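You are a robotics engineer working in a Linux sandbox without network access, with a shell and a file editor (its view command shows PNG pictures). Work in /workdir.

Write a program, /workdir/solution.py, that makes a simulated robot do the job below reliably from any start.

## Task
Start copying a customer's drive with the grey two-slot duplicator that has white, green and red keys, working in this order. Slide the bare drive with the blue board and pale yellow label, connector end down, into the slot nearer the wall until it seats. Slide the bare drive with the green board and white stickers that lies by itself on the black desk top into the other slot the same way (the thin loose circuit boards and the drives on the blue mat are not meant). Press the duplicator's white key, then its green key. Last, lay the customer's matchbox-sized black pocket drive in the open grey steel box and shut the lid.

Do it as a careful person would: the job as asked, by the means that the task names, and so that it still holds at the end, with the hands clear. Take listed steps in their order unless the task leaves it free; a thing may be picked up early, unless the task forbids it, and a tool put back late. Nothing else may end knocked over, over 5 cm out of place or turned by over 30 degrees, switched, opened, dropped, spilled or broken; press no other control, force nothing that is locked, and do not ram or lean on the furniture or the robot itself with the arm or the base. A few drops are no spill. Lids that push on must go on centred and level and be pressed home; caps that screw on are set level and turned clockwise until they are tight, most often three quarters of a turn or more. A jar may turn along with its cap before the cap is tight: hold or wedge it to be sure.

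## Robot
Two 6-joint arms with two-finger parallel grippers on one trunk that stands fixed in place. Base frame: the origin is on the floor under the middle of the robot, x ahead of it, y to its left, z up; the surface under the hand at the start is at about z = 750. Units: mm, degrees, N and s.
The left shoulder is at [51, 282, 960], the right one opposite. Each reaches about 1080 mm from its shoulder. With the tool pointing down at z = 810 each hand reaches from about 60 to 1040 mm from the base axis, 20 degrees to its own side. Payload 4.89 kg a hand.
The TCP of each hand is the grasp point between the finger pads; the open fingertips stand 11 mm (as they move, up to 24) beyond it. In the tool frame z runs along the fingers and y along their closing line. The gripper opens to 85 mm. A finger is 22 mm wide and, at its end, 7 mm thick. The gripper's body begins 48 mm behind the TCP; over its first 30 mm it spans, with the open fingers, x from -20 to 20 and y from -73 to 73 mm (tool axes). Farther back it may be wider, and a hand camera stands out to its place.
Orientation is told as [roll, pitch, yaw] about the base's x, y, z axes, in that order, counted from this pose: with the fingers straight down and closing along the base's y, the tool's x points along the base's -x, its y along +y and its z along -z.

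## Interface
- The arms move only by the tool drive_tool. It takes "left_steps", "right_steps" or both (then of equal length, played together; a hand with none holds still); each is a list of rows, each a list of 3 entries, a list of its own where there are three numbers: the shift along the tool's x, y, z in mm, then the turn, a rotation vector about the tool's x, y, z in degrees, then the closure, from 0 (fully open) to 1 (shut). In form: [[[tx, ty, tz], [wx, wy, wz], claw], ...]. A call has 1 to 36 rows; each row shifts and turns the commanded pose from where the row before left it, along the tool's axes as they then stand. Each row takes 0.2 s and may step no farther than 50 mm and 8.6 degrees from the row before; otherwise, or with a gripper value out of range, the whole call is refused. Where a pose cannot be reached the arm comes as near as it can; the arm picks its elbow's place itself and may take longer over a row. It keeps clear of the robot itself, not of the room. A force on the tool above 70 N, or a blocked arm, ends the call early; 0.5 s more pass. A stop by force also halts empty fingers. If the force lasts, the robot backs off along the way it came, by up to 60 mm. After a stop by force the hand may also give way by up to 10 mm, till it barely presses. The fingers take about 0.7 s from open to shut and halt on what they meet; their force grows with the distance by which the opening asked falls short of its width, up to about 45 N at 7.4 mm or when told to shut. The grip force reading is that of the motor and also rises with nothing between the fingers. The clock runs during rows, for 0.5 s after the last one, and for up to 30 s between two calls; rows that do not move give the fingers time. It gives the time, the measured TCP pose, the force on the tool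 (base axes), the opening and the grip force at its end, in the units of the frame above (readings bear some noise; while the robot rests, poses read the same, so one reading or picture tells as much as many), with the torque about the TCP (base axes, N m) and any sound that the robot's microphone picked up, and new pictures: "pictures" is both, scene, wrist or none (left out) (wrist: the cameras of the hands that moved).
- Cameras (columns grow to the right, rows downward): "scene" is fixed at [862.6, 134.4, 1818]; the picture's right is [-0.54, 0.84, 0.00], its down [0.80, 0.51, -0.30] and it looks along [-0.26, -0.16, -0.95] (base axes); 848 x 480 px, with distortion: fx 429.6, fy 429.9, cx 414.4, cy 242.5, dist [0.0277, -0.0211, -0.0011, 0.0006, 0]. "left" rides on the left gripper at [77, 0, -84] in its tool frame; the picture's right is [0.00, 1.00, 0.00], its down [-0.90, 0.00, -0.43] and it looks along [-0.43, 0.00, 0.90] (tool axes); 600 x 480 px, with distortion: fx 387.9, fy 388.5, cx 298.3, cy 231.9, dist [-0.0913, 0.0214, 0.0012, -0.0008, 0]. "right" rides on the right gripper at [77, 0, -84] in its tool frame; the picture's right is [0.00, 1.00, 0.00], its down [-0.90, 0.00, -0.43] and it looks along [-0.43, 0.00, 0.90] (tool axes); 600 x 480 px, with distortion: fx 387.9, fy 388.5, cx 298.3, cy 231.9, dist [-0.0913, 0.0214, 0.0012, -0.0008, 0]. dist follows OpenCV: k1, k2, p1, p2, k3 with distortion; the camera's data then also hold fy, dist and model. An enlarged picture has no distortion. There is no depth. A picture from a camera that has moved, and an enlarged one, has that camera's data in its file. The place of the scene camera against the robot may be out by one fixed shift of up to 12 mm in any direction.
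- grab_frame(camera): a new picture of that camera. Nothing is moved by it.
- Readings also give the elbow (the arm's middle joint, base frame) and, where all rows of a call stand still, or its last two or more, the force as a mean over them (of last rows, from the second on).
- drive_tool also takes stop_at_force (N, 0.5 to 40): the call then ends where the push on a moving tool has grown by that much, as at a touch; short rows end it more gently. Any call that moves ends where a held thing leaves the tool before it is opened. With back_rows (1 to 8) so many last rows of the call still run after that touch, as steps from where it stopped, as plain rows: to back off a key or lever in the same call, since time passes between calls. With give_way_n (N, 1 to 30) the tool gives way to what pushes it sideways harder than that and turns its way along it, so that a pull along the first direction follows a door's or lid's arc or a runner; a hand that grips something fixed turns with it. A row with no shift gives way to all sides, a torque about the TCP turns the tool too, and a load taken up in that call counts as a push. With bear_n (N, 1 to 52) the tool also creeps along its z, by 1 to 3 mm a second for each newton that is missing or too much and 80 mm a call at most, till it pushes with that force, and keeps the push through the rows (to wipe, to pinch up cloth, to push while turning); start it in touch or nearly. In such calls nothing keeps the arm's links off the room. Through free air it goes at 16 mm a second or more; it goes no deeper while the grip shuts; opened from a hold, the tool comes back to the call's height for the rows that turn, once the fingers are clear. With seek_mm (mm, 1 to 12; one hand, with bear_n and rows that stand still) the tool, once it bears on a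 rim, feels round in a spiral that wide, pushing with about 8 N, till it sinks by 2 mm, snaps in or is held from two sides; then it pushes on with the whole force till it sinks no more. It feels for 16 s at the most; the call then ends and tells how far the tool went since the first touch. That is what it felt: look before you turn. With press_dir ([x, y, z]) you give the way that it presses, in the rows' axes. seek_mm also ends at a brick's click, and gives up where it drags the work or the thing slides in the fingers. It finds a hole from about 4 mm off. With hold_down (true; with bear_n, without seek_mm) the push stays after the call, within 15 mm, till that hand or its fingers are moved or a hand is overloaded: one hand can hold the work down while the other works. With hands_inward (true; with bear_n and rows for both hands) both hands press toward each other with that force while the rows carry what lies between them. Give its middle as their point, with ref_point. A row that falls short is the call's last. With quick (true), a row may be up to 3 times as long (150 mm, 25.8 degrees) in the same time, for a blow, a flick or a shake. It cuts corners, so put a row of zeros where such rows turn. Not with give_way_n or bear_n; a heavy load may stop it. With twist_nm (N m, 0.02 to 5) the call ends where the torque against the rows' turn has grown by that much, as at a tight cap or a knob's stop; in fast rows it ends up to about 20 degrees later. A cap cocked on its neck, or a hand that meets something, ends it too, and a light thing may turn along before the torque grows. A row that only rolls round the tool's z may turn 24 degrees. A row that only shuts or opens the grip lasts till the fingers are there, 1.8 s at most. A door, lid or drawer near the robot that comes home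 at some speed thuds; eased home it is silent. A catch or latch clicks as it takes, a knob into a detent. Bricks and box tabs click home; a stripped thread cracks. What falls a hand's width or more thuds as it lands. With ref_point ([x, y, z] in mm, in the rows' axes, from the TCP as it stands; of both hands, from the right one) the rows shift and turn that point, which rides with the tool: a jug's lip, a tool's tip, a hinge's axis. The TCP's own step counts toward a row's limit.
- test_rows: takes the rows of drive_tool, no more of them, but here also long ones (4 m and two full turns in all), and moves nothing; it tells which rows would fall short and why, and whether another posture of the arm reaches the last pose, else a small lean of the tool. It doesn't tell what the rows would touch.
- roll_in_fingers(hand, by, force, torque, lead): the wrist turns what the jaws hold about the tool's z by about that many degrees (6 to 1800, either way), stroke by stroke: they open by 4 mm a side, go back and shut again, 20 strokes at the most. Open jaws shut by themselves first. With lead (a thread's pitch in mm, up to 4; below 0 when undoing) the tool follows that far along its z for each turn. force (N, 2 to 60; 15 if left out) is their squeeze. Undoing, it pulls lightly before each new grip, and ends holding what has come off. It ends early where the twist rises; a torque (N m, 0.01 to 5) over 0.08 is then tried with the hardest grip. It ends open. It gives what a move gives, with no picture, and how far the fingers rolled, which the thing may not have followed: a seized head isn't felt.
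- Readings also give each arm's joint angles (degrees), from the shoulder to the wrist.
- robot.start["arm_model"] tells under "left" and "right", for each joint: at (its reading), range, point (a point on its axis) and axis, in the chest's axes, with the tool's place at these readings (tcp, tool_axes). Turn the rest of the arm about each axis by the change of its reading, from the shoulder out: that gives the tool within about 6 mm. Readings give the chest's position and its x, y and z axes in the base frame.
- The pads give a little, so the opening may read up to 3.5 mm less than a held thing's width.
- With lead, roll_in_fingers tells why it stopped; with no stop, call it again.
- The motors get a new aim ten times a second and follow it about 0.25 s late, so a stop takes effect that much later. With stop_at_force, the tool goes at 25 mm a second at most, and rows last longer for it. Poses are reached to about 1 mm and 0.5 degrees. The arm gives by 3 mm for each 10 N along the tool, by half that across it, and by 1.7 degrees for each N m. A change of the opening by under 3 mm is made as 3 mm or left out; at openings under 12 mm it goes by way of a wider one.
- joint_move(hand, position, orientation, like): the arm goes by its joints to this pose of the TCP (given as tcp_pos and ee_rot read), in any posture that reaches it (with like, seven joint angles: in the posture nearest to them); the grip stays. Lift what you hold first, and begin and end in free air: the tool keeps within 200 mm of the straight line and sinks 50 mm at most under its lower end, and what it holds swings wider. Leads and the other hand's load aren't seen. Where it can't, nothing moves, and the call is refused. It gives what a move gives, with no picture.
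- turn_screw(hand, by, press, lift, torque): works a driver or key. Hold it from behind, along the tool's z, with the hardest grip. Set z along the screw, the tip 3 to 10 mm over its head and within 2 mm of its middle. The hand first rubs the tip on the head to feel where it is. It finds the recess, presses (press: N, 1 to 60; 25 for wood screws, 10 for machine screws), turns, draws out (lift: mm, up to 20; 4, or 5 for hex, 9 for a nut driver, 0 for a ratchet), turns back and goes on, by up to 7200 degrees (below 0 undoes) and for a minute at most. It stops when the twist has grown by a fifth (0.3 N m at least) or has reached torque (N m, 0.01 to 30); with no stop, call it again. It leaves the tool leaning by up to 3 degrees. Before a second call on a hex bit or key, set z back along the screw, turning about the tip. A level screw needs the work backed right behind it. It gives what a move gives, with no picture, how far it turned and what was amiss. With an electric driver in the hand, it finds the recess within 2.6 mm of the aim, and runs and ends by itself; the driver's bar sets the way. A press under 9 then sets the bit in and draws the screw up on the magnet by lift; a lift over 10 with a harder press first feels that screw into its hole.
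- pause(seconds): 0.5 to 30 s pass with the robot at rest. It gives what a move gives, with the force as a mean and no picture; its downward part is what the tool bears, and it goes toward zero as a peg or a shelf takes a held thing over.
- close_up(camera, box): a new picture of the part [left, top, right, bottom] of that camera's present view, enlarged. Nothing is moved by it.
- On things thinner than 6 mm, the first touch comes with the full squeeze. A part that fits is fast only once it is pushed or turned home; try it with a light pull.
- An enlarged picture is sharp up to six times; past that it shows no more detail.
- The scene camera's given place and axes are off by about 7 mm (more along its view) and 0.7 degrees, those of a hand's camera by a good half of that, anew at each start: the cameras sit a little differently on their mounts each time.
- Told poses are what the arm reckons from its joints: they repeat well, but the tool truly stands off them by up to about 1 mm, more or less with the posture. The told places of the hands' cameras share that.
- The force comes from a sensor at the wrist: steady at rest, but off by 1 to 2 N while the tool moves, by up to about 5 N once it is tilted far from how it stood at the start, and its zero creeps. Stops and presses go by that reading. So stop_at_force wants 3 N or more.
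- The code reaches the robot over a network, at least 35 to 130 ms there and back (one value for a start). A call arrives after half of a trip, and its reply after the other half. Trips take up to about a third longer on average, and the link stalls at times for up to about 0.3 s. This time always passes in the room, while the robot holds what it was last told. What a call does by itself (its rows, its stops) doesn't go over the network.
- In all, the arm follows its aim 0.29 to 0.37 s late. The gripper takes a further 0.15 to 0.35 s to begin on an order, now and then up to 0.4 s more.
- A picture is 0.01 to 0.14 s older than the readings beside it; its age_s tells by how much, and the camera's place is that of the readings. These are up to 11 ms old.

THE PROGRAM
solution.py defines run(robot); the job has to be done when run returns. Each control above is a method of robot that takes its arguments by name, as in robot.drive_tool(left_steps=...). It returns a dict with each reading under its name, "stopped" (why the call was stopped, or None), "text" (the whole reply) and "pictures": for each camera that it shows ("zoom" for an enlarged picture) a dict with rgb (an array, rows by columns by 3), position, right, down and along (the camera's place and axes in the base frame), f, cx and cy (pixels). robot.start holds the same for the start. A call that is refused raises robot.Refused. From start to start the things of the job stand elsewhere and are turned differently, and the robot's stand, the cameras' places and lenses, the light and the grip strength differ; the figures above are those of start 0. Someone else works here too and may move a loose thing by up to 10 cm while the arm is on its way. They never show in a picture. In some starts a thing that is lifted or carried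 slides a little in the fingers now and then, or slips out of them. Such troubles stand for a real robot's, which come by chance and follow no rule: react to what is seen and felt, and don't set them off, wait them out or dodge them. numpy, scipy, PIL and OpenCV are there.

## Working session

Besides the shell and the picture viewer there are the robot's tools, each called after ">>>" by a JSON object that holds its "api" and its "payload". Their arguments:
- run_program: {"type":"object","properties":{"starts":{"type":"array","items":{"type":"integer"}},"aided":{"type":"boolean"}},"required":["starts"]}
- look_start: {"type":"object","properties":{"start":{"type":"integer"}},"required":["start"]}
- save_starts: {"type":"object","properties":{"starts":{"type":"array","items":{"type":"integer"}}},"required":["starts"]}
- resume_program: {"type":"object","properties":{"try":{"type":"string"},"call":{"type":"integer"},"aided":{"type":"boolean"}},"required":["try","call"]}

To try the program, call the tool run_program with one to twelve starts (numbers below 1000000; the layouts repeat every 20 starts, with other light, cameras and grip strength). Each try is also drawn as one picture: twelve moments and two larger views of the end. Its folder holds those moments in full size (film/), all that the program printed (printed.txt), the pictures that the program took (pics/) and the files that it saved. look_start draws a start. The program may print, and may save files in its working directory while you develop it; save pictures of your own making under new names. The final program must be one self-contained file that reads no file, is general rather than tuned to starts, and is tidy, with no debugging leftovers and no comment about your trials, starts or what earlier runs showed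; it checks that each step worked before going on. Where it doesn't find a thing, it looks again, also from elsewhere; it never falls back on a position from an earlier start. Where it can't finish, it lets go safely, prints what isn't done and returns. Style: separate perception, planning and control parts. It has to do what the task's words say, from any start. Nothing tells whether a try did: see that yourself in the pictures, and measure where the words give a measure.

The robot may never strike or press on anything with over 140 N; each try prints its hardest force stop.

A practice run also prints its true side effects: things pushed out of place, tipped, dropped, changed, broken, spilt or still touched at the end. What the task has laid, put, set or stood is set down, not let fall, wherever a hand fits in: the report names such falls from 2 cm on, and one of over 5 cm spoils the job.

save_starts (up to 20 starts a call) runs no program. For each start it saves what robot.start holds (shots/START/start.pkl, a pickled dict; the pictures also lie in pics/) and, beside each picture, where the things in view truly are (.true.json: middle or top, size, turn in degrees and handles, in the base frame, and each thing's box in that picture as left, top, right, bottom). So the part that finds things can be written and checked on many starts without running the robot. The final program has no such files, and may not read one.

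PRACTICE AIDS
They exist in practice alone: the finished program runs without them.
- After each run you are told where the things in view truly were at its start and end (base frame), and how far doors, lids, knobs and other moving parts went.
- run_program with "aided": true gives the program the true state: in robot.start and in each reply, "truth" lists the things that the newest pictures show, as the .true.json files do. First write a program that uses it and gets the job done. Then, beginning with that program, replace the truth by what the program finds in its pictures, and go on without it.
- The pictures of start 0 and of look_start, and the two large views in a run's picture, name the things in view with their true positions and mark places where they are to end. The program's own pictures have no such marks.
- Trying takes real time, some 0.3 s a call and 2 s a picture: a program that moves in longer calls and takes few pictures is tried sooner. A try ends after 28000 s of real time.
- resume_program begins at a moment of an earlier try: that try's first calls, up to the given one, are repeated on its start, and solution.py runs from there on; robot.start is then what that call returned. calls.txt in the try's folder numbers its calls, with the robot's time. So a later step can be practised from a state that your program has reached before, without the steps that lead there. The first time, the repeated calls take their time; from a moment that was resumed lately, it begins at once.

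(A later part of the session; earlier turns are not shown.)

```bash
cd /workdir && cat src/d_see.py src/f_hand.py
```

```text
def is_off_the_mat(view, shape, pose):
    """Whether the ground round a thing lacks the strong colour of the blue mat."""
    ring, _ = edge_samples(oblong(*(np.outer(shape.half + 12, [-1, 1]).ravel())))
    colours = view.colours(view.project(carry(level([*pose[:2, 3], DESK], yaw_of(pose)), ring))[None])[0]
    return np.median(np.hypot(colours[:, 1], colours[:, 2])) < 27


def confirm(view, shape, guess, freedom=ON_DESK, expected=False):
    """The thing's pose close to the guess, with a score; the pose is None if the thing is not there.

    Less proof is asked where the thing is expected, since such views are close, slanted and partly hidden.
    """
    face, over = shape.face_toward(view, guess)
    rough = fit(view, face.edges, guess @ over, freedom, reach=5.0)
    result = fit(view, face.edges, rough.pose, freedom, reach=2.0)
    alike = likeness(view, face, result.pose)
    proof = min(alike / face.least_likeness, result.shown / face.LEAST_SHOWN)
    sure = proof > (0.7 if expected else 1) and result.support > 0.45 and result.shown > 0.25
    return (result.pose @ over if sure else None), alike * result.support * result.shown


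def surest(found):
    """The pose with the best score among those that were confirmed, or None."""
    found = [(pose, score) for pose, score in found if pose is not None]
    return max(found, key=lambda entry: entry[1])[0] if found else None


def confirm_about(check, view, shape, guess, *freedom):
    """Check for an expected thing at the guess, and where the picture looks most like it a little to any side."""
    face, over = shape.face_toward(view, guess)
    likeliest = guess
    for steps in (range(-18, 19, 3), range(-12, 13, 3)):
        likeliest = max((likeliest @ shift(x, y) for x in steps for y in steps),
                        key=lambda pose: likeness(view, face, pose @ over))
    return surest(check(view, shape, start, *freedom, expected=True) for start in (guess, likeliest))


def bottom_of(shape, pose):
    return carry(pose, shape.corners)[:, 2].min()


def lies_flat(shape, pose):
    return carry(pose, shape.corners)[:, 2].max() < DESK + shape.height + 4


def laid_flat(shape, pose):
    """The pose made level on the desk, with the same face up."""
    lying = level([*pose[:2, 3], DESK + shape.height], yaw_of(pose))
    return lying if pose[2, 2] > 0 else lying @ shape.over


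def locate(view, shape, middle, radius, freedom=ON_DESK, expected=False):
    """The pose of a thing where it lies face up on the desk within radius of the middle, or None."""
    guesses = best_distinct(view, matches(view, shape, shift(*middle, DESK + shape.height), radius), 20)
    guesses += [guess @ turn(z=180) for guess in guesses[:2]]
    pose = surest(confirm(view, shape, guess, freedom, expected) for guess in guesses
                  if is_off_the_mat(view, shape, guess))
    return None if pose is None else laid_flat(shape, pose)


def settled(view, shape, pose):
    """The pose turned onto its lowest side, and moved along the line of sight until it rests on the desk."""
    upward = max([*pose[:3, :3].T, *-pose[:3, :3].T], key=lambda axis: axis[2])
    resting = pose @ turn(*swing_between(upward @ pose[:3, :3], pose[2, :3]))
    sight = (pose - view.pose)[:3, 3]
    return shift(*sight * (DESK - bottom_of(shape, resting)) / sight[2]) @ resting


def confirm_fallen(view, shape, guess, expected=False):
    """Like confirm, for a thing that may rest squarely on any side or lean. A plain face does not show a lean."""
    face, over = shape.face_toward(view, guess)
    resting = settled(view, face, guess @ over)
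    freedom = np.ravel(np.reshape(ON_DESK, (2, 3)) @ np.abs(resting[:3, :3]))
    pose, score = confirm(view, shape, resting @ over, freedom, expected)
    found = [(pose, score * (1 + 15 / shape.length))]  # The smaller the face, the less a lean can be trusted.
    if not isinstance(face, PlainShape):
        found.append(confirm(view, shape, guess, ANYHOW, expected))
    return max(found, key=lambda entry: entry[1] * (entry[0] is not None))


def locate_fallen(view, shape, middle, radius):
    """The pose of a thing that may lie, lean or stand in any way near the middle, or None."""
    def may_rest(pose):
        return pose[0, 3] > DESK_EDGE and -20 < bottom_of(shape, pose) - DESK < DUPLICATOR.height + 20

    def search(face, over, planes, reach, coarseness, count):
        hits = sorted((hit for plane in planes for hit in matches(view, face, plane, reach, coarseness)),
                      key=lambda hit: -hit[0])
        for hit in best_distinct(view, (hit for hit in hits[:600] if may_rest(hit[1])), count):
            yield from (confirm_fallen(view, shape, guess @ over) for guess in (hit, likeliest_near(view, face, hit))
                        if may_rest(guess) and is_off_the_mat(view, shape, guess))

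    centre = shift(*middle, DESK + 30)
    slopes = [np.eye(4)] + [turn(z=heading) @ turn(y=tilt) for tilt in (35, 65, 90) for heading in range(0, 360, 45)]
    slanted = [centre @ slope @ shift(z=offset) for slope in slopes for offset in (-90, -55, -20, 15, 50, 85)
               if unit((view.pose - centre)[:3, 3]) @ slope[:3, 2] > 0.5]
    stages = [([shift(*middle, ground + shape.height)], radius, 1, 6) for ground in (DESK, DESK + DUPLICATOR.height)]
    for stage in (*stages, (slanted, shape.length + 50, 2, 12)):
        for face, over in ((shape, np.eye(4)), (shape.back, shape.over)):
            pose = surest(search(face, over, *stage))
            if pose is not None:
                return pose
    return None


def locate_drive_near(view, shape, guesses):
    """The pose of a drive that is held or stands in a slot, starting from the most fitting guess, or None."""
    face, over = shape.face_toward(view, guesses[0])
    guess = max(guesses, key=lambda pose: likeness(view, face, pose @ over))
    return confirm(view, shape, guess, (6, 4, 5, 1.5, 6, 1.5), expected=True)[0]


def has_moved(view, shape, pose):
    """Whether enough of a thing's place is in view to tell that its edges are no longer there."""
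    result = fit(view, shape.edges, pose, ON_DESK, reach=4.0)
    return result.shown > 0.25 and (result.support < 0.45 or apart(result.pose, pose)[0] > 6)


def pocket_drive_in(view, box):
    """The area of the thing with sharp contrasts on the box's plain floor, as a share of the pocket drive's face.

    What lies close to the walls, or where the catch is mirrored, is left out.
    """
    grain = 0.5
    sharp = np.argwhere(steepness(view.flatten(box @ shift(12, 0, BOX_FLOOR + 5), (44, 38), grain), 1.5) > 0.05)
    cells = cv2.contourArea(cv2.convexHull(np.int32(sharp))) if len(sharp) > 400 else 0
    return cells * grain ** 2 / (POCKET_BACK.length * POCKET_BACK.width)


def surroundings(view, box):
    """The brightness of the box and the desk round it, as a logarithm and in cells of 1 mm."""
    return cv2.GaussianBlur(np.log(view.flatten(box @ shift(z=-10), (110, 90), 1.0)[..., 0] + 8), (0, 0), 1.5)


def newly_at_walls(box, before, after):
    """A rough pose just inside or outside the box's walls at which two views of its surroundings differ, or None."""
    change = cv2.GaussianBlur(np.minimum(np.abs(after - before - np.median(after - before)), 0.2), (0, 0), 8)
    rings = joined_edges(plain_edges(outline((66, 65), (-85, 65), (-85, -65), (66, -65))),
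                         plain_edges(oblong(-44, 52, -32, 32), closed=True))
    amounts = change[tuple(np.int32(rings.points[:, 1::-1] + np.array(change.shape) / 2).T)]
    best = np.argmax(amounts)
    pose = box @ level(rings.points[best], 90 * rings.directions[best, 1])
    return at_height(pose, DESK + 15) if amounts[best] > 0.08 else None


def lid_angle(view, box):
    """How far the raised lid stands open, or None if it cannot be made out."""
    def strength(angle):
        shown, _, _, responses = edge_responses(view, LID_EDGES, box @ lid_pose(angle), 2)
        return np.mean(shown * np.minimum(responses.max(axis=1), 6))

    view.hide(carry(box, BOX.corners * [1.06, 1.08, 1]))  # The rim looks like a lid seen edge on.
    angle = max(np.arange(70, 120, 0.5), key=strength)
    return angle if strength(angle) > 1.8 else None


def word_pattern(lit):
    """The lit part of a mask, brought to one size and blurred, for comparing words."""
    left, top, width, height = cv2.boundingRect(lit)
    word = cv2.resize(np.float32(lit[top:top + height, left:left + width]), (140, 24), interpolation=cv2.INTER_AREA)
    word = cv2.GaussianBlur(word, (0, 0), 2.0)
    return unit((word - word.mean()).ravel())


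def read_display(view, duplicator):
    """The first word on the duplicator's display, or None if it is none of the known ones."""
    lab = view.flatten(duplicator @ shift(-52, 0, -20) @ turn(y=90) @ turn(z=-90), (50, 11), 0.25)
    glow = lab[..., 0] - lab[..., 1]
    lit = np.uint8(glow > max(40, 0.65 * np.percentile(glow, 98)))
    _, _, stats, _ = cv2.connectedComponentsWithStats(lit)
    letters = sorted((left, left + width, height) for left, _, width, height, _ in stats[1:] if height > 20)
    if not letters:
        return None
    ends = [end for (_, end, height), (start, _, _) in zip(letters, letters[1:]) if start - end > 0.3 * height]
    seen = word_pattern(lit[:, letters[0][0]:min([*ends, letters[-1][1]])].copy())
    scores = {word: seen @ word_pattern(cv2.putText(np.zeros((90, 400), np.uint8), word, (10, 70),
                                                    cv2.FONT_HERSHEY_SIMPLEX, 2, 1, 7))
              for word in ("STANDBY", "READY", "CLONING", "CLONED")}
    word = max(scores, key=scores.get)
    return word if scores[word] > 0.4 else None


# ======================================================================================
# Control
# ======================================================================================

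class Setback(Exception):
    """Something did not go as planned; the step can be tried anew."""


class NoWay(Setback):
    """The hand lacks the reach or the room for what was planned."""


class HemmedIn(Setback):
    """The fingers met something before they were in place."""


class Desk:
    """What is known of the things on the desk."""

    def __init__(self):
        self.last_seen = {}
        self.left_at = {}  # For the things that have been handled: where they left the fingers.

    def __getitem__(self, shape):
        return self.last_seen[shape]

    @property
    def duplicator(self):
        """The duplicator's pose at its true height rather than at the height at which it appeared."""
        return laid_flat(DUPLICATOR, self[DUPLICATOR])

    def note(self, shape, pose):
        """Only a thing that has been handled can be anything but flat on the desk."""
        flat = shape not in self.left_at or lies_flat(shape, pose)
        self.last_seen[shape] = laid_flat(shape, pose) if flat else pose

    def relocate_duplicator(self, pose):
        """Note that the duplicator has moved, and with it what stands in it."""
        change = pose @ np.linalg.inv(self.duplicator)
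        self.last_seen = {shape: change @ old if old[2, 3] > pose[2, 3] - 5 else old
                          for shape, old in self.last_seen.items()}

    def obstacles(self, apart_from=None):
        return [part for shape, pose in self.last_seen.items() if shape is not apart_from
                for part in obstacles_of(shape, pose)]


class Hand:
    """One arm with its gripper and camera."""
    ROWS_PER_CALL = 36
    SQUEEZE = 10.0  # Enough for the full grip, while the fingers cannot snap shut on something that slips out.

    def __init__(self, robot, side, desk):
        self.robot, self.side, self.desk = robot, side, desk
        self.outward = 1 if side == "left" else -1
        self.reading = robot.start
        self.asked_gap = min(self.gap, FULL_GAP)
        self.mount = np.zeros(6)
        self.load = self.load_width = None
        self.trail = []  # The poses since the load was gripped.
        self.dead_ends = []  # The poses at which the arm met something, or from which it could not go on.

    @property
    def pose(self):
        pose = shift(*self.reading[f"{self.side}_tcp_pos"])
        pose[:3, :3] = Rotation.from_euler("xyz", self.reading[f"{self.side}_ee_rot"], degrees=True).as_matrix()
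        return pose @ POINTING_DOWN

    @property
    def gap(self):
        return self.reading[f"{self.side}_finger_gap"]

    # Moving

    def steps(self, poses):
        steps = [step_between(start, end) for start, end in zip(poses, poses[1:])]
        closure = float(1 - self.asked_gap / FULL_GAP)
        return {f"{self.side}_steps": [[step[:3].tolist(), step[3:].tolist(), closure] for step in steps]}

    def passed(self, poses):
        """Those of the poses that the hand has come through."""
        return poses[:np.argmin([np.hypot(*apart(self.pose, pose)) for pose in poses]) + 1]

    def play(self, poses, **options):
        """Run through the poses. Tells whether the hand met something; raises if its load slips."""
        while len(poses) > 1:
            part = poses[:self.ROWS_PER_CALL + 1]
            self.reading = self.robot.drive_tool(**self.steps(part), **options)
            stop, passed = self.reading["stopped"] or "", self.passed(part)
            if self.load:
                self.trail += passed[1:]
                if "left the tool" in stop or abs(self.gap - self.load_width) > 5:
                    self.give_up_load()
            if "left the tool" in stop:  # Empty fingers that spring back from the desk feel like that too.
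                poses = course(self.pose, poses[min(len(passed), len(poses) - 1):], 45.0, 8.2)
            elif stop or "leant on" in self.reading["text"]:
                return True
            else:
                poses = poses[self.ROWS_PER_CALL:]
        return False

    def give_up_load(self):
        """Get the fingers clear of a load that has slipped. If they have caught it anew, they set it down first."""
        load, self.load = self.load, None
        self.desk.left_at[load.shape] = (self.trail[-3:][0] @ load.pose)[:2, 3]  # The arm stops two rows late.
        self.hold_still(4)
        if self.gap > self.asked_gap + 3:
            self.feel(at_height(self.pose, DESK), force=6)
        self.let_go()
        raise Setback(f"the {load.shape.name} slipped out of the fingers")

    def hold_still(self, rows, **options):
        self.play([self.pose] * (rows + 1), **options)

    def move(self, *goals, stride=40.0, long_way=False):
        """Go through free air, more slowly with a load. If the arm does not get there, it goes back."""
        stride, angle = (min(stride, 25.0), 6.0) if self.load else (stride, 8.0)
        poses = course(self.pose, goals, stride, angle, long_way)
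        if self.play(poses) or apart(self.pose, goals[-1])[0] > 8:
            self.dead_ends.append(self.pose)
            self.play(course(self.pose, self.passed(poses)[::-1], stride + 1, angle + 0.5))
            raise Setback(f"the {self.side} arm did not get through")

    def feel(self, *goals, force, stride=5.0):
        """Go until the push on the tool has grown by force, and tell whether it did."""
        return self.play(course(self.pose, goals, stride, 2.0), stop_at_force=force)

    def reaches(self, goals, long_way=False):
        try:
            answer = self.robot.test_rows(**self.steps(course(self.pose, goals, 400.0, 60.0, long_way)))
        except self.robot.Refused:
            return False
        return "every row is in reach" in answer

    def set_out(self, plans, upto=None, may_touch=None):
        """Go through the goals, up to a given one, of the first plan that has room and is in reach; give that plan."""
        room = Room(self.desk.obstacles(apart_from=may_touch), self.outward, self.gap, self.load)
        dead_ends = [end for end in self.dead_ends if not is_near(end, self.pose, 40, 15)]
        for plan in plans:
            for long_way in (False, True) if room.lets_pass([self.pose, *plan.goals]) else ():
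                poses = course(self.pose, plan.goals, 15.0, 10.0, long_way)
                if (room.lets_pass(poses) and not any(is_near(pose, end, 20, 8) for end in dead_ends for pose in poses)
                        and self.reaches([*plan.goals, *plan.further], long_way)):
                    self.move(*plan.goals[:upto], long_way=long_way)
                    return plan
        raise NoWay(f"the {self.side} hand has no way to its goal")

    def go_to_any(self, poses):
        self.set_out(Plan([pose]) for pose in poses)

    def rise(self, height=TRAVEL_HEIGHT):
        """Go straight up; toward the robot or back along the fingers as well if that cannot be done."""
        if self.pose[2, 3] < height - 5:
            above = at_height(self.pose, height)
            try:
                self.go_to_any([above, shift(-100) @ above, at_height(self.pose @ shift(z=-150), height)])
            except NoWay:
                self.feel(above, force=10)

    def park(self):
        self.rise()
        self.go_to_any(shift(420, 420 * self.outward, height) @ tool_axes() for height in (1120, 1060))

    # Looking

    def look(self):
        self.hold_still(1, pictures="wrist")
        return self.view()

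    def view(self):
        """The picture just taken, with the fingers left out."""
        view = View(self.reading["pictures"][self.side], self.mount)
        for body in finger_bodies(self.gap):
            view.hide(carry(self.pose, body))
        return view

    def calibrate(self):
        """Look at the desk from several sides to learn how the camera really sits on the hand."""
        views = []
        for back in (0, 70):
            for x, y, yaw, tilt, roll in CALIBRATION_LOOKS:
                post = overlook((x - back, y * self.outward, DESK), tool_axes(yaw * self.outward, tilt, roll))
                with suppress(NoWay):
                    self.go_to_any([post])
                    views.append(self.look())
            mount = calibrate_mount(views)
            if mount is not None:
                self.mount = mount
                return
        raise Setback(f"the {self.side} camera could not be calibrated")

    def survey(self, place, yaw=None, height=TRAVEL_HEIGHT):
        """A view of a place on the desk: aslant toward a yaw, or else as steep as is handy."""
        self.rise()
        tilt = np.interp(place[0], [350, 600, 800, 1050], [-15, 0, 0, 18]) if yaw is None else 18
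        posts = (overlook((*place, DESK), tool_axes(yaw or 0, tilt + more), height) for more in (0, 12, -12, 24))
        self.set_out(Plan([at_height(post, TRAVEL_HEIGHT), post]) for post in posts)
        return self.look()

    def see_load(self, view):
        """Note how the held drive sits in the fingers, and leave it out of the view."""
        shape = self.load.shape
        pose = locate_drive_near(view, shape, slipped_poses(self.pose, self.load))
        if pose is None:
            raise Setback(f"the {shape.name} does not sit in the fingers as it should")
        self.load = Load(shape, np.linalg.inv(self.pose) @ pose)
        view.hide(carry(pose, 1.03 * shape.corners))

    # Handling things

    def open_to(self, gap):
        self.load, self.asked_gap = None, gap
        self.hold_still(3)

    def touch_down(self, goal, early=5.0):
        """Sink until the tool touches about at the goal."""
        if self.feel(raised(goal, early + 3), force=6):
            raise HemmedIn(f"something is in the way of the {self.side} hand")
        if not self.feel(raised(goal, -10), force=4, stride=1.0):
            raise Setback(f"the {self.side} hand did not touch where it should")

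    def grip(self, shape, grip):
        """Bring the open fingers to both sides of a thing and shut them. Beside a flat one they feel for the desk."""
        pose = self.desk[shape]
        shut = grasp(shape, pose, grip, shape.width)
        if lies_flat(shape, pose):
            self.touch_down(grasp(shape, pose, grip, self.gap))
            above = self.pose[2, 3] - grasp(shape, pose, grip, self.gap)[2, 3]
            if above > 7:  # More than a cloth under the thing explains.
                raise HemmedIn(f"the fingers did not get down beside the {shape.name}")
            self.move(raised(shut, above + 3))
            self.move(raised(shut, above + 0.7))
        elif self.feel(shut @ shift(z=-45), shut @ shift(z=-1.5), force=5, stride=3.0):
            self.move(self.pose @ shift(z=-30), stride=10.0)
            raise HemmedIn(f"the fingers did not get in beside the {shape.name}")
        self.asked_gap = shape.width - self.SQUEEZE
        self.hold_still(5)
        caught = self.gap
        if abs(caught - shape.width) > 4:
            self.let_go()
            raise Setback(f"the fingers closed to {caught:.0f} mm, not on the {shape.name}")
        self.load, self.load_width, self.trail = Load(shape, np.linalg.inv(self.pose) @ pose), caught, [self.pose]
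        self.desk.left_at[shape] = self.desk.last_seen.pop(shape)[:2, 3]

    def find_hindrance(self):
        """A block for what one open finger has come down on. The torque under a light push tells which finger."""
        tool, unloaded = self.pose, self.reading[f"{self.side}_moment"]
        self.hold_still(6, bear_n=7, press_dir=(-tool[2, :3]).tolist())
        torque = np.subtract(self.reading[f"{self.side}_moment"], unloaded) @ tool[:3, 0]
        self.play(course(self.pose, [raised(tool, 20)], 10.0, 2.0))
        outward = -np.copysign(1, torque) * tool[:3, 1]
        tip = carry(tool, (0, 0, fingertip(self.gap))) + self.gap / 2 * outward
        return obstacle(level([*tip[:2], DESK], np.degrees(np.arctan2(*outward[1::-1]))), (0, 30), (-60, 60), (0, 20))

    def let_go(self):
        """Open just wide enough and draw back along the fingers."""
        if self.load:
            shape, pose = self.load.shape, self.pose @ self.load.pose
            self.desk.left_at[shape] = pose[:2, 3]
            self.desk.note(shape, pose)
        self.open_to(min(max(self.gap, self.asked_gap + self.SQUEEZE) + 14, FULL_GAP))
        self.move(self.pose @ shift(z=-45), stride=10.0)

    def set_down(self, pose):
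        """Lower the load to this pose, and let go once it bears there."""
        self.touch_down(holding(self.load, pose), early=12.0)
        self.let_go()

    def put_back(self):
        """Take the load back the way it came, a little higher in case it has slid, and set it down where it was."""
        origin = self.trail[0]
        self.move(*(raised(pose, 15) for pose in self.trail[::-1]))
        self.feel(origin, raised(origin, -6), force=10, stride=2.0)
        self.let_go()

    def drag(self, touch, end):
        """Set the fingertips lightly on a thing and slide it along."""
        self.touch_down(touch, early=45.0)
        self.hold_still(6, bear_n=6)
        self.play(course(self.pose, [at_height(end, self.pose[2, 3])], 3.0, 2.0), bear_n=6)
        self.play(course(self.pose, [raised(self.pose, 35)], 10.0, 2.0))
```

```bash
cd /workdir && cat src/e_plan.py
```

```text
# ======================================================================================
# Planning
# ======================================================================================

FULL_GAP, DRAGGING_GAP, FINGER_HALF_WIDTH = 85.3, 8.0, 11.0
CAMERA_PLACE, CAMERA_AXIS = np.array([77.0, 0.0, -84.0]), np.array([-0.43, 0.0, 0.903])
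TRAVEL_HEIGHT = 1000.0
POINTING_DOWN = turn(y=180)
OPEN_GAPS = {OLD_DRIVE: 81.0, NEW_DRIVE: 81.0, POCKET_DRIVE: 46.0}
DRIVE_LIFTS, POCKET_LIFT = (25.0, 85.0, 140.0), 48.0
STAGING_X = -165.0
LID_GAP, LID_OVERLAP = 36.0, 14.0
LID_DETOURS = ([(0, 120)], [(110, 150), (0, 120)], [(130, 175), (0, 140)])

# Places on the desk (x, and y toward the hand's own side) with the yaw, tilt and roll to view them with.
CALIBRATION_LOOKS = ((600, 130, 0, 0, 0), (770, -20, 0, 0, 0), (820, 40, 0, 22, 0), (680, 0, -55, -12, 0),
                     (660, 100, 15, 22, 180), (790, 30, 15, 45, 180))

# Tool poses to go through, later ones that only have to be in reach, and what was chosen to arrive at them.
Plan = namedtuple("Plan", "goals further choice", defaults=((), None))
# A held thing and its pose in the tool's frame.
Load = namedtuple("Load", "shape pose")


# The hand and its paths

def tool_axes(yaw=0.0, tilt=0.0, roll=0.0):
    """Fingers that lean by tilt from straight down toward yaw. At roll 0 the camera trails, at 180 it leads."""
    return turn(z=yaw) @ turn(y=-tilt) @ POINTING_DOWN @ turn(z=roll)


def fingertip(gap):
    """How far the fingertips stand beyond the TCP; they move on an arc as they close."""
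    return np.sqrt(57.15 ** 2 - (gap / 2 - 4.9) ** 2) - 32.0


def finger_bodies(gap):
    """Corners of the two fingers and their links, in the tool's frame."""
    for side in (-1, 1):
        yield block((-13, 13), side * (gap / 2 + np.array([0, 11])), (-30, fingertip(gap) + 2))
        yield block((-21, 21), side * (gap / 2 + np.array([0, 35])), (-50, fingertip(gap) - 33))


def holding(load, pose):
    """The tool pose that brings the load to this pose."""
    return pose @ np.linalg.inv(load.pose)


def touching(point, tilt):
    """The tool pose that sets the lowest edge of the shut, leaning fingertips on the origin of a level pose."""
    return point @ tool_axes(0, tilt) @ shift(-FINGER_HALF_WIDTH * np.sign(tilt), 0, -fingertip(0))


def viewpoint(target, axes, distance):
    """The tool pose from which the camera looks at the target over this distance."""
    return shift(*target) @ axes @ shift(*-(CAMERA_PLACE + distance * CAMERA_AXIS))


def overlook(target, axes, height=TRAVEL_HEIGHT):
    """The tool pose at this height from which the camera looks at the target."""
    below = viewpoint(target, axes, 0)[2, 3]
    return viewpoint(target, axes, (below - height) / (axes[2, :3] @ CAMERA_AXIS))


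def backed_off(tool, distance):
    """The tool pose drawn back along the camera's line of sight."""
    return tool @ shift(*-distance * CAMERA_AXIS)


def line(start, end, stride, angle, long_way=False):
    """Poses along the straight line to the end. The tool's axis swings over directly; it rolls either way round."""
    change = np.linalg.inv(start) @ end
    swing = swing_between([0, 0, 1], change[:3, 2])
    roll = yaw_of(turn(*-swing) @ change)
    roll -= long_way * np.copysign(360, roll)
    count = max(np.linalg.norm(change[:3, 3]) / stride, np.linalg.norm([*swing, roll]) / angle, 1)
    return [start @ shift(*part * change[:3, 3]) @ turn(*part * swing) @ turn(z=part * roll)
            for part in np.linspace(0, 1, int(np.ceil(count)) + 1)[1:]]


def course(start, goals, stride, angle, long_way=False):
    """The start and the poses that lead through the goals; only the first leg may roll the long way round."""
    poses = [start]
    for leg, goal in enumerate(goals):
        poses += line(poses[-1], goal, stride, angle, long_way and leg == 0)
    return poses


# Keeping clear

# A block to stay clear of: the pose of its middle, and its half sizes.
Obstacle = namedtuple("Obstacle", "pose half")


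def obstacle(pose, x, y, z):
    """The block with these ranges in the pose's frame."""
    return Obstacle(pose @ shift(*np.mean([x, y, z], axis=1)), np.ptp([x, y, z], axis=1) / 2)


def obstacles_of(shape, pose):
    """Blocks that fill a thing. The duplicator brings along the room taken by the lamp, monitor and bottle by it."""
    if shape is BOX:
        walls = [obstacle(pose, (66 * side, 70 * side), (-50, 50), (-30, 3)) for side in (-1, 1)]
        walls += [obstacle(pose, (-70, 70), (46 * side, 50 * side), (-30, 3)) for side in (-1, 1)]
        return [*walls, obstacle(pose, (-70, -58), (-20, 20), (-3, 1)),
                obstacle(pose @ lid_pose(LID_OPEN), (0, TAB_REACH + 5), (-58, 58), (-10, 10))]
    if shape is DUPLICATOR:
        abreast = shift(y=pose[1, 3])
        return [obstacle(pose, (-52, 52), (-75, 75), (-shape.height, -3)),
                obstacle(pose, (KEY_X - 7, KEY_X + 7), (RED_KEY - 11, WHITE_KEY + 11), (-3, KEY_TOP)),
                obstacle(abreast @ shift(925, -428) @ turn(z=45), (-68, 68), (-68, 68), (1075, 1195)),
                obstacle(abreast, (785, 1200), (300, 900), (965, 1400)),
                obstacle(abreast, (990, 1100), (165, 280), (DESK, 1030))]
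    return [obstacle(pose, *zip(shape.corners.min(axis=0), shape.corners.max(axis=0)))]


def finger_balls(gap):
    """Balls (x, y, z, radius) that fill the fingers and their links, in the tool's frame."""
    tip = fingertip(gap)
    pads = [(x, side * (gap / 2 + 3.5), tip - back, 4.5) for x in (-7, 7) for side in (-1, 1) for back in (4, 18)]
    links = [(0, side * (gap / 2 + out), tip - back, radius)
             for side in (-1, 1) for out, back, radius in ((8, 45, 13), (12, 70, 20))]
    knuckles = np.linspace((0, gap / 2 + 18, tip - 51, 14), (0, 49 + gap / 14, -63 - gap / 3.5, 14), 3)
    return np.vstack([pads, links, knuckles, knuckles * [1, -1, 1, 1]])


def thing_balls(shape, pose):
    """Balls that fill a flat thing at this pose."""
    radius = shape.height / 2
    x, y, _ = np.linspace(shape.corners.min(axis=0) + radius, shape.corners.max(axis=0) - radius, 7).T
    return np.array([(*middle, radius) for middle in carry(pose, block(x, y, [-radius]))])


def arm_balls(tool, outward):
    """Balls that fill the gripper's body, its camera, the wrist joints and the forearm's end, in the base frame."""
    body = carry(tool, [(0, 0, -back) for back in (95, 135, 175, 215)])
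    camera, wrist = carry(tool, [CAMERA_PLACE - 12 * CAMERA_AXIS, (0, 0, -242)])
    leftward = unit(np.cross([0, 0, 1], wrist - [51, 282 * outward, 0]))
    joint = wrist + 100 * unit(np.cross(leftward, tool[:3, 2]))
    return np.c_[[*body, camera, wrist, joint, joint + 127 * outward * leftward], [45, 45, 45, 45, 30, 55, 55, 82]]


def moved_balls(pose, balls):
    return np.c_[carry(pose, balls[:, :3]), balls[:, 3]]


def clearances(obstacles, balls):
    """How far each ball is from each obstacle; below zero where they overlap."""
    frames = np.reshape([pose for pose, _ in obstacles], (-1, 4, 4))
    halves = np.reshape([half for _, half in obstacles], (-1, 1, 3))
    beyond = np.abs((balls[:, :3] - frames[:, None, :3, 3]) @ frames[:, :3, :3]) - halves
    return np.linalg.norm(np.maximum(beyond, 0), axis=2) + np.minimum(beyond.max(axis=2), 0) - balls[:, 3]


def is_hidden(obstacles, point, view):
    """Whether the camera's line of sight to a point leads through an obstacle."""
    return clearances(obstacles, np.c_[np.linspace(point, view.pose[:3, 3], 100), np.zeros(100)]).min(initial=0) < 0


class Room:
    """Tells where one arm can be. The fingers and their load may touch the desk; the rest stays over its clutter."""
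    MARGIN, FINGER_FLOOR, ARM_FLOOR = 2.0, DESK - 3, DESK + 23

    def __init__(self, obstacles, outward, gap, load=None):
        self.obstacles, self.outward = obstacles, outward
        self.riding = np.r_[finger_balls(gap), thing_balls(*load)] if load else finger_balls(gap)

    def distances(self, tool):
        """How far each ball is from the desk and from each obstacle."""
        arm = arm_balls(tool, self.outward)
        balls = np.r_[moved_balls(tool, self.riding), arm]
        floors = np.repeat([self.FINGER_FLOOR, self.ARM_FLOOR], [len(self.riding), len(arm)])
        return np.vstack([balls[:, 2] - balls[:, 3] - floors, clearances(self.obstacles, balls)])

    def admits(self, tool):
        return self.distances(tool).min() > self.MARGIN

    def lets_pass(self, poses):
        """Whether the arm can follow these poses. What is close at the first one only has to come no closer."""
        least = np.minimum(self.distances(poses[0]) - 0.5, self.MARGIN)
        return all(np.all(self.distances(pose) > least) for pose in poses[:0:-1])


# Gripping and carrying

# The fingers lean by tilt toward the thing's X, and come from its face or from its back.
Grip = namedtuple("Grip", "tilt roll from_back")


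def grips(tilts, sides=(False, True)):
    """The grips with these tilts in which the camera leads, so that it sees the side that the fingers come from."""
    return [Grip(tilt, roll, from_back) for tilt in tilts for from_back in sides for roll in (0, 180)
            if tilt == 0 or (tilt > 0) == (roll == 180)]


SLOT_GRIPS = grips((35, 42, 55, 70), sides=[False])
ALL_GRIPS = grips((0, 20, -20, 35, -35, 45, -45, 70, -70, 90, -90))


def grasp(shape, pose, grip, gap):
    """The tool pose with the fingers on both long sides of a thing, over its whole thickness."""
    face = pose @ shape.over if grip.from_back else pose
    along = -0.26 * shape.length * (grip.tilt / 90) ** 3
    rise = FINGER_HALF_WIDTH * abs(np.sin(np.radians(grip.tilt))) if abs(grip.tilt) <= 45 else shape.height / 2
    tips = face @ shift(along, 0, rise - shape.height)
    return tips @ tool_axes(0, grip.tilt, grip.roll) @ shift(z=-fingertip(gap))


def handiest_grips(shape, pose):
    """All grips on a thing at this pose, those with the least lean and the least turn of the wrist first."""
    return sorted(ALL_GRIPS, key=lambda grip: (abs(grip.tilt), apart(grasp(shape, pose, grip, 0), tool_axes())[1]))


def gripped(shape, grip):
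    """The load that this grip makes of a thing."""
    return Load(shape, np.linalg.inv(grasp(shape, np.eye(4), grip, shape.width)))


def grip_plans(shape, pose, grip, onward=()):
    """Plans to come down on a thing with this grip, such that the hand could then take it through the onward poses."""
    tool, load = grasp(shape, pose, grip, OPEN_GAPS[shape]), gripped(shape, grip)
    post = backed_off(tool, 110 if lies_flat(shape, pose) else 60)
    rest = [holding(load, later) for later in onward[1:]]
    for swing in low_routes(load, tool, onward[:1], DRIVE_LIFTS[0]) if onward else [[]]:
        for lead in (raised(post, 40), at_height(post, TRAVEL_HEIGHT)):
            yield Plan([lead, post, tool], swing + rest, (grip, onward))


def slipped_poses(tool, load):
    """Poses to which a held thing may have slid or pivoted between the finger pads."""
    return [tool @ shift(z=8) @ turn(y=angle) @ shift(z=-8) @ load.pose @ shift(along, 0, across)
            for angle in range(-24, 25, 6) for along in range(-16, 17, 4) for across in (-4, 0, 4)]


def low_routes(load, start, stops, lift):
    """Two series of tool poses that carry a load, this high over the desk, above the poses that are its stops.

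    The load does all its turning on the way to the first stop, one way round or the other. Meanwhile
    it comes a little toward the robot, since the arm has to stretch to turn its wrist.
    """
    def lifted(pose, height):
        return holding(load, raised(pose, DESK + height - bottom_of(load.shape, pose)))

    origin = start @ load.pose
    first_lift = max(lift, bottom_of(load.shape, origin) - DESK + 12)
    first, last = (Rotation.from_matrix((tool @ POINTING_DOWN)[:3, :3]).as_euler("ZXY", degrees=True)
                   for tool in (start, holding(load, stops[0])))
    short = (last - first + 180) % 360 - 180
    for change in (short, short - [np.copysign(360, short[0]), 0, 0]):
        route = []
        for part in np.linspace(0, 1, 7):
            yaw, cant, pitch = first + part * change
            pose = turn(z=yaw) @ turn(x=cant) @ turn(y=pitch) @ POINTING_DOWN @ load.pose
            pose[:3, 3] = (origin + part * (stops[0] - origin))[:3, 3]
            pose[0, 3] -= min(abs(change[0]), 180) / 6 * np.sin(np.pi * part)
            route.append(lifted(pose, first_lift + part * (lift - first_lift)))
        yield route + [lifted(stop, lift) for stop in stops[1:]]


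def drag_plans(shape, pose, clearing, obstacles):
    """Plans to set the fingertips on a thing and slide it away from obstacles and toward a clear place.

    A thing that stands on an edge is rather pulled over.
    """
    gap = OPEN_GAPS[shape]
    body, fingers = thing_balls(shape, pose), moved_balls(grasp(shape, pose, ALL_GRIPS[0], gap), finger_balls(gap))

    def merit(way):
        overlap = min(clearances(obstacles, body + [*part * way, 0]).min(initial=0) for part in (0.25, 0.5, 0.75, 1))
        elbow_room = clearances(obstacles, fingers + [*way, 0]).min(initial=20)
        return 10 * overlap + elbow_room + 0.4 * abs(way @ pose[:3, 2]) - 0.2 * apart(shift(*way) @ pose, clearing)[0]

    best = max((carry(turn(z=yaw), (40, 0, 0)) for yaw in range(0, 360, 30)), key=merit)
    rise = np.min(np.ptp(shape.corners, axis=0) / 2 / np.maximum(np.abs(pose[2, :3]), 0.01))
    top = shift(*carry(pose, (0, 0, -shape.height / 2))) @ shift(z=rise)
    for tilt, yaw in itertools.product((0, 20, 35), (0, 45, -45, 90, -90)):
        touch = touching(top @ turn(z=yaw), tilt)
        end = shift(*best) @ touch
        yield Plan([raised(touch, 120), raised(touch, 60), raised(touch, 25), raised(end, 25)], [touch, end])


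# The duplicator

def staging_place(duplicator):
    """The pose of a drive that lies before the duplicator, ready to be taken with leaning fingers."""
    return duplicator @ shift(STAGING_X, 0, OLD_DRIVE.height - DUPLICATOR.height)


def drive_in_slot(duplicator, slot, height):
    """The pose of a drive in line with a slot, board to the front, its connector at this height over the top."""
    middle = shift(slot - OLD_DRIVE.height / 2, 0, height + OLD_DRIVE.length / 2)
    return duplicator @ middle @ turn(y=90) @ turn(x=180)


def way_into_slot(duplicator, slot, grip):
    """A drive's poses: before the duplicator with the hand upright, upright itself, over the slot, and seated."""
    return [staging_place(duplicator) @ shift(-15) @ turn(z=180) @ turn(y=grip.tilt),
            *[drive_in_slot(duplicator, *place) for place in ((-110, 18), (slot, 16), (slot, -SLOT_DEPTH))]]


def better_places(duplicator, drive):
    """Resting poses before the duplicator that bring a drive closer to being taken to its slot, the best first."""
    lying, standing = staging_place(duplicator), drive_in_slot(duplicator, STAGING_X, -DUPLICATOR.height)
    for place in (lying, standing, standing @ OLD_DRIVE.over, lying @ OLD_DRIVE.over):
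        if is_near(drive, place, 90, 12):
            return
        yield place
        yield shift(*-70 * duplicator[:3, 1]) @ place


def key_touch(duplicator, key):
    return touching(duplicator @ shift(KEY_X, key, KEY_TOP), 48)


# The box

def box_lookouts(box):
    """Tool poses from which the camera sees the box with its lid past the fingers, from either side."""
    return [box @ shift(50, side * 31, 255) @ tool_axes(side * 90) for side in (1, -1)]


def box_plans(load, start, box):
    """Plans to carry a thing low, round the lid and over a wall, and to lay it on the middle of the box's floor."""
    lying = laid_flat(load.shape, start @ load.pose)
    detours = [[], *([(x, side * y) for x, y in places] for places in LID_DETOURS for side in (1, -1))]
    for yaw, detour in itertools.product(sorted(range(-150, 181, 30), key=abs), detours):
        stops = [shift(*(box @ shift(*place) - lying)[:2, 3]) @ lying @ turn(z=yaw) for place in (*detour, (0, 0))]
        laid = raised(stops[-1], BOX.height + BOX_FLOOR)
        for route in low_routes(load, start, stops, POCKET_LIFT):
            yield Plan([*route, holding(load, laid)], choice=laid)


def lid_cage(box, angle, lean, sideways, roll):
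    """The tool pose with the lid's tab loosely between the fingers while the lid stands at this angle.

    The rear finger pushes the lid over; from there on the lid rests on the front finger. The hand
    leans toward the box's front as the lid comes down, by lean in the end, and to the side by sideways.
    """
    tilt = np.interp(angle, [0, 30, 80, LID_OPEN], [lean, lean, 8, -10])
    cant = np.interp(angle, [30, 80], [sideways, 0])
    aside = np.interp(angle, [60, 100], [LID_GAP / 2 - 1, 0])
    overlap = LID_OVERLAP - FINGER_HALF_WIDTH * abs(np.sin(np.radians(cant)))
    tab = box @ shift(*(lid_pose(angle) @ shift(TAB_REACH))[:3, 3])
    return tab @ tool_axes(0, tilt) @ turn(x=cant) @ shift(-aside, 0, overlap - fingertip(LID_GAP)) @ turn(z=roll)


def lid_plans(box, angle):
    """Plans to go along the lid's arc until it is nearly shut, out from under the tab, and away."""
    leans = ((35, 0), (28, 0), (30, 25), (30, -25), (20, 0), (20, 25), (20, -25), (12, 0))
    for (lean, sideways), roll in itertools.product(leans, (90, -90)):
        arc = [lid_cage(box, part, lean, sideways, roll) for part in (*np.linspace(angle, 8, 11), 1.5)]
        free = shift(*-(5 + LID_OVERLAP * np.sin(np.radians(lean))) * box[:3, 0]) @ arc[-1]
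        yield Plan([at_height(arc[0], TRAVEL_HEIGHT)], [*arc, free, raised(shift(*-5 * box[:3, 0]) @ free, 50)])
```

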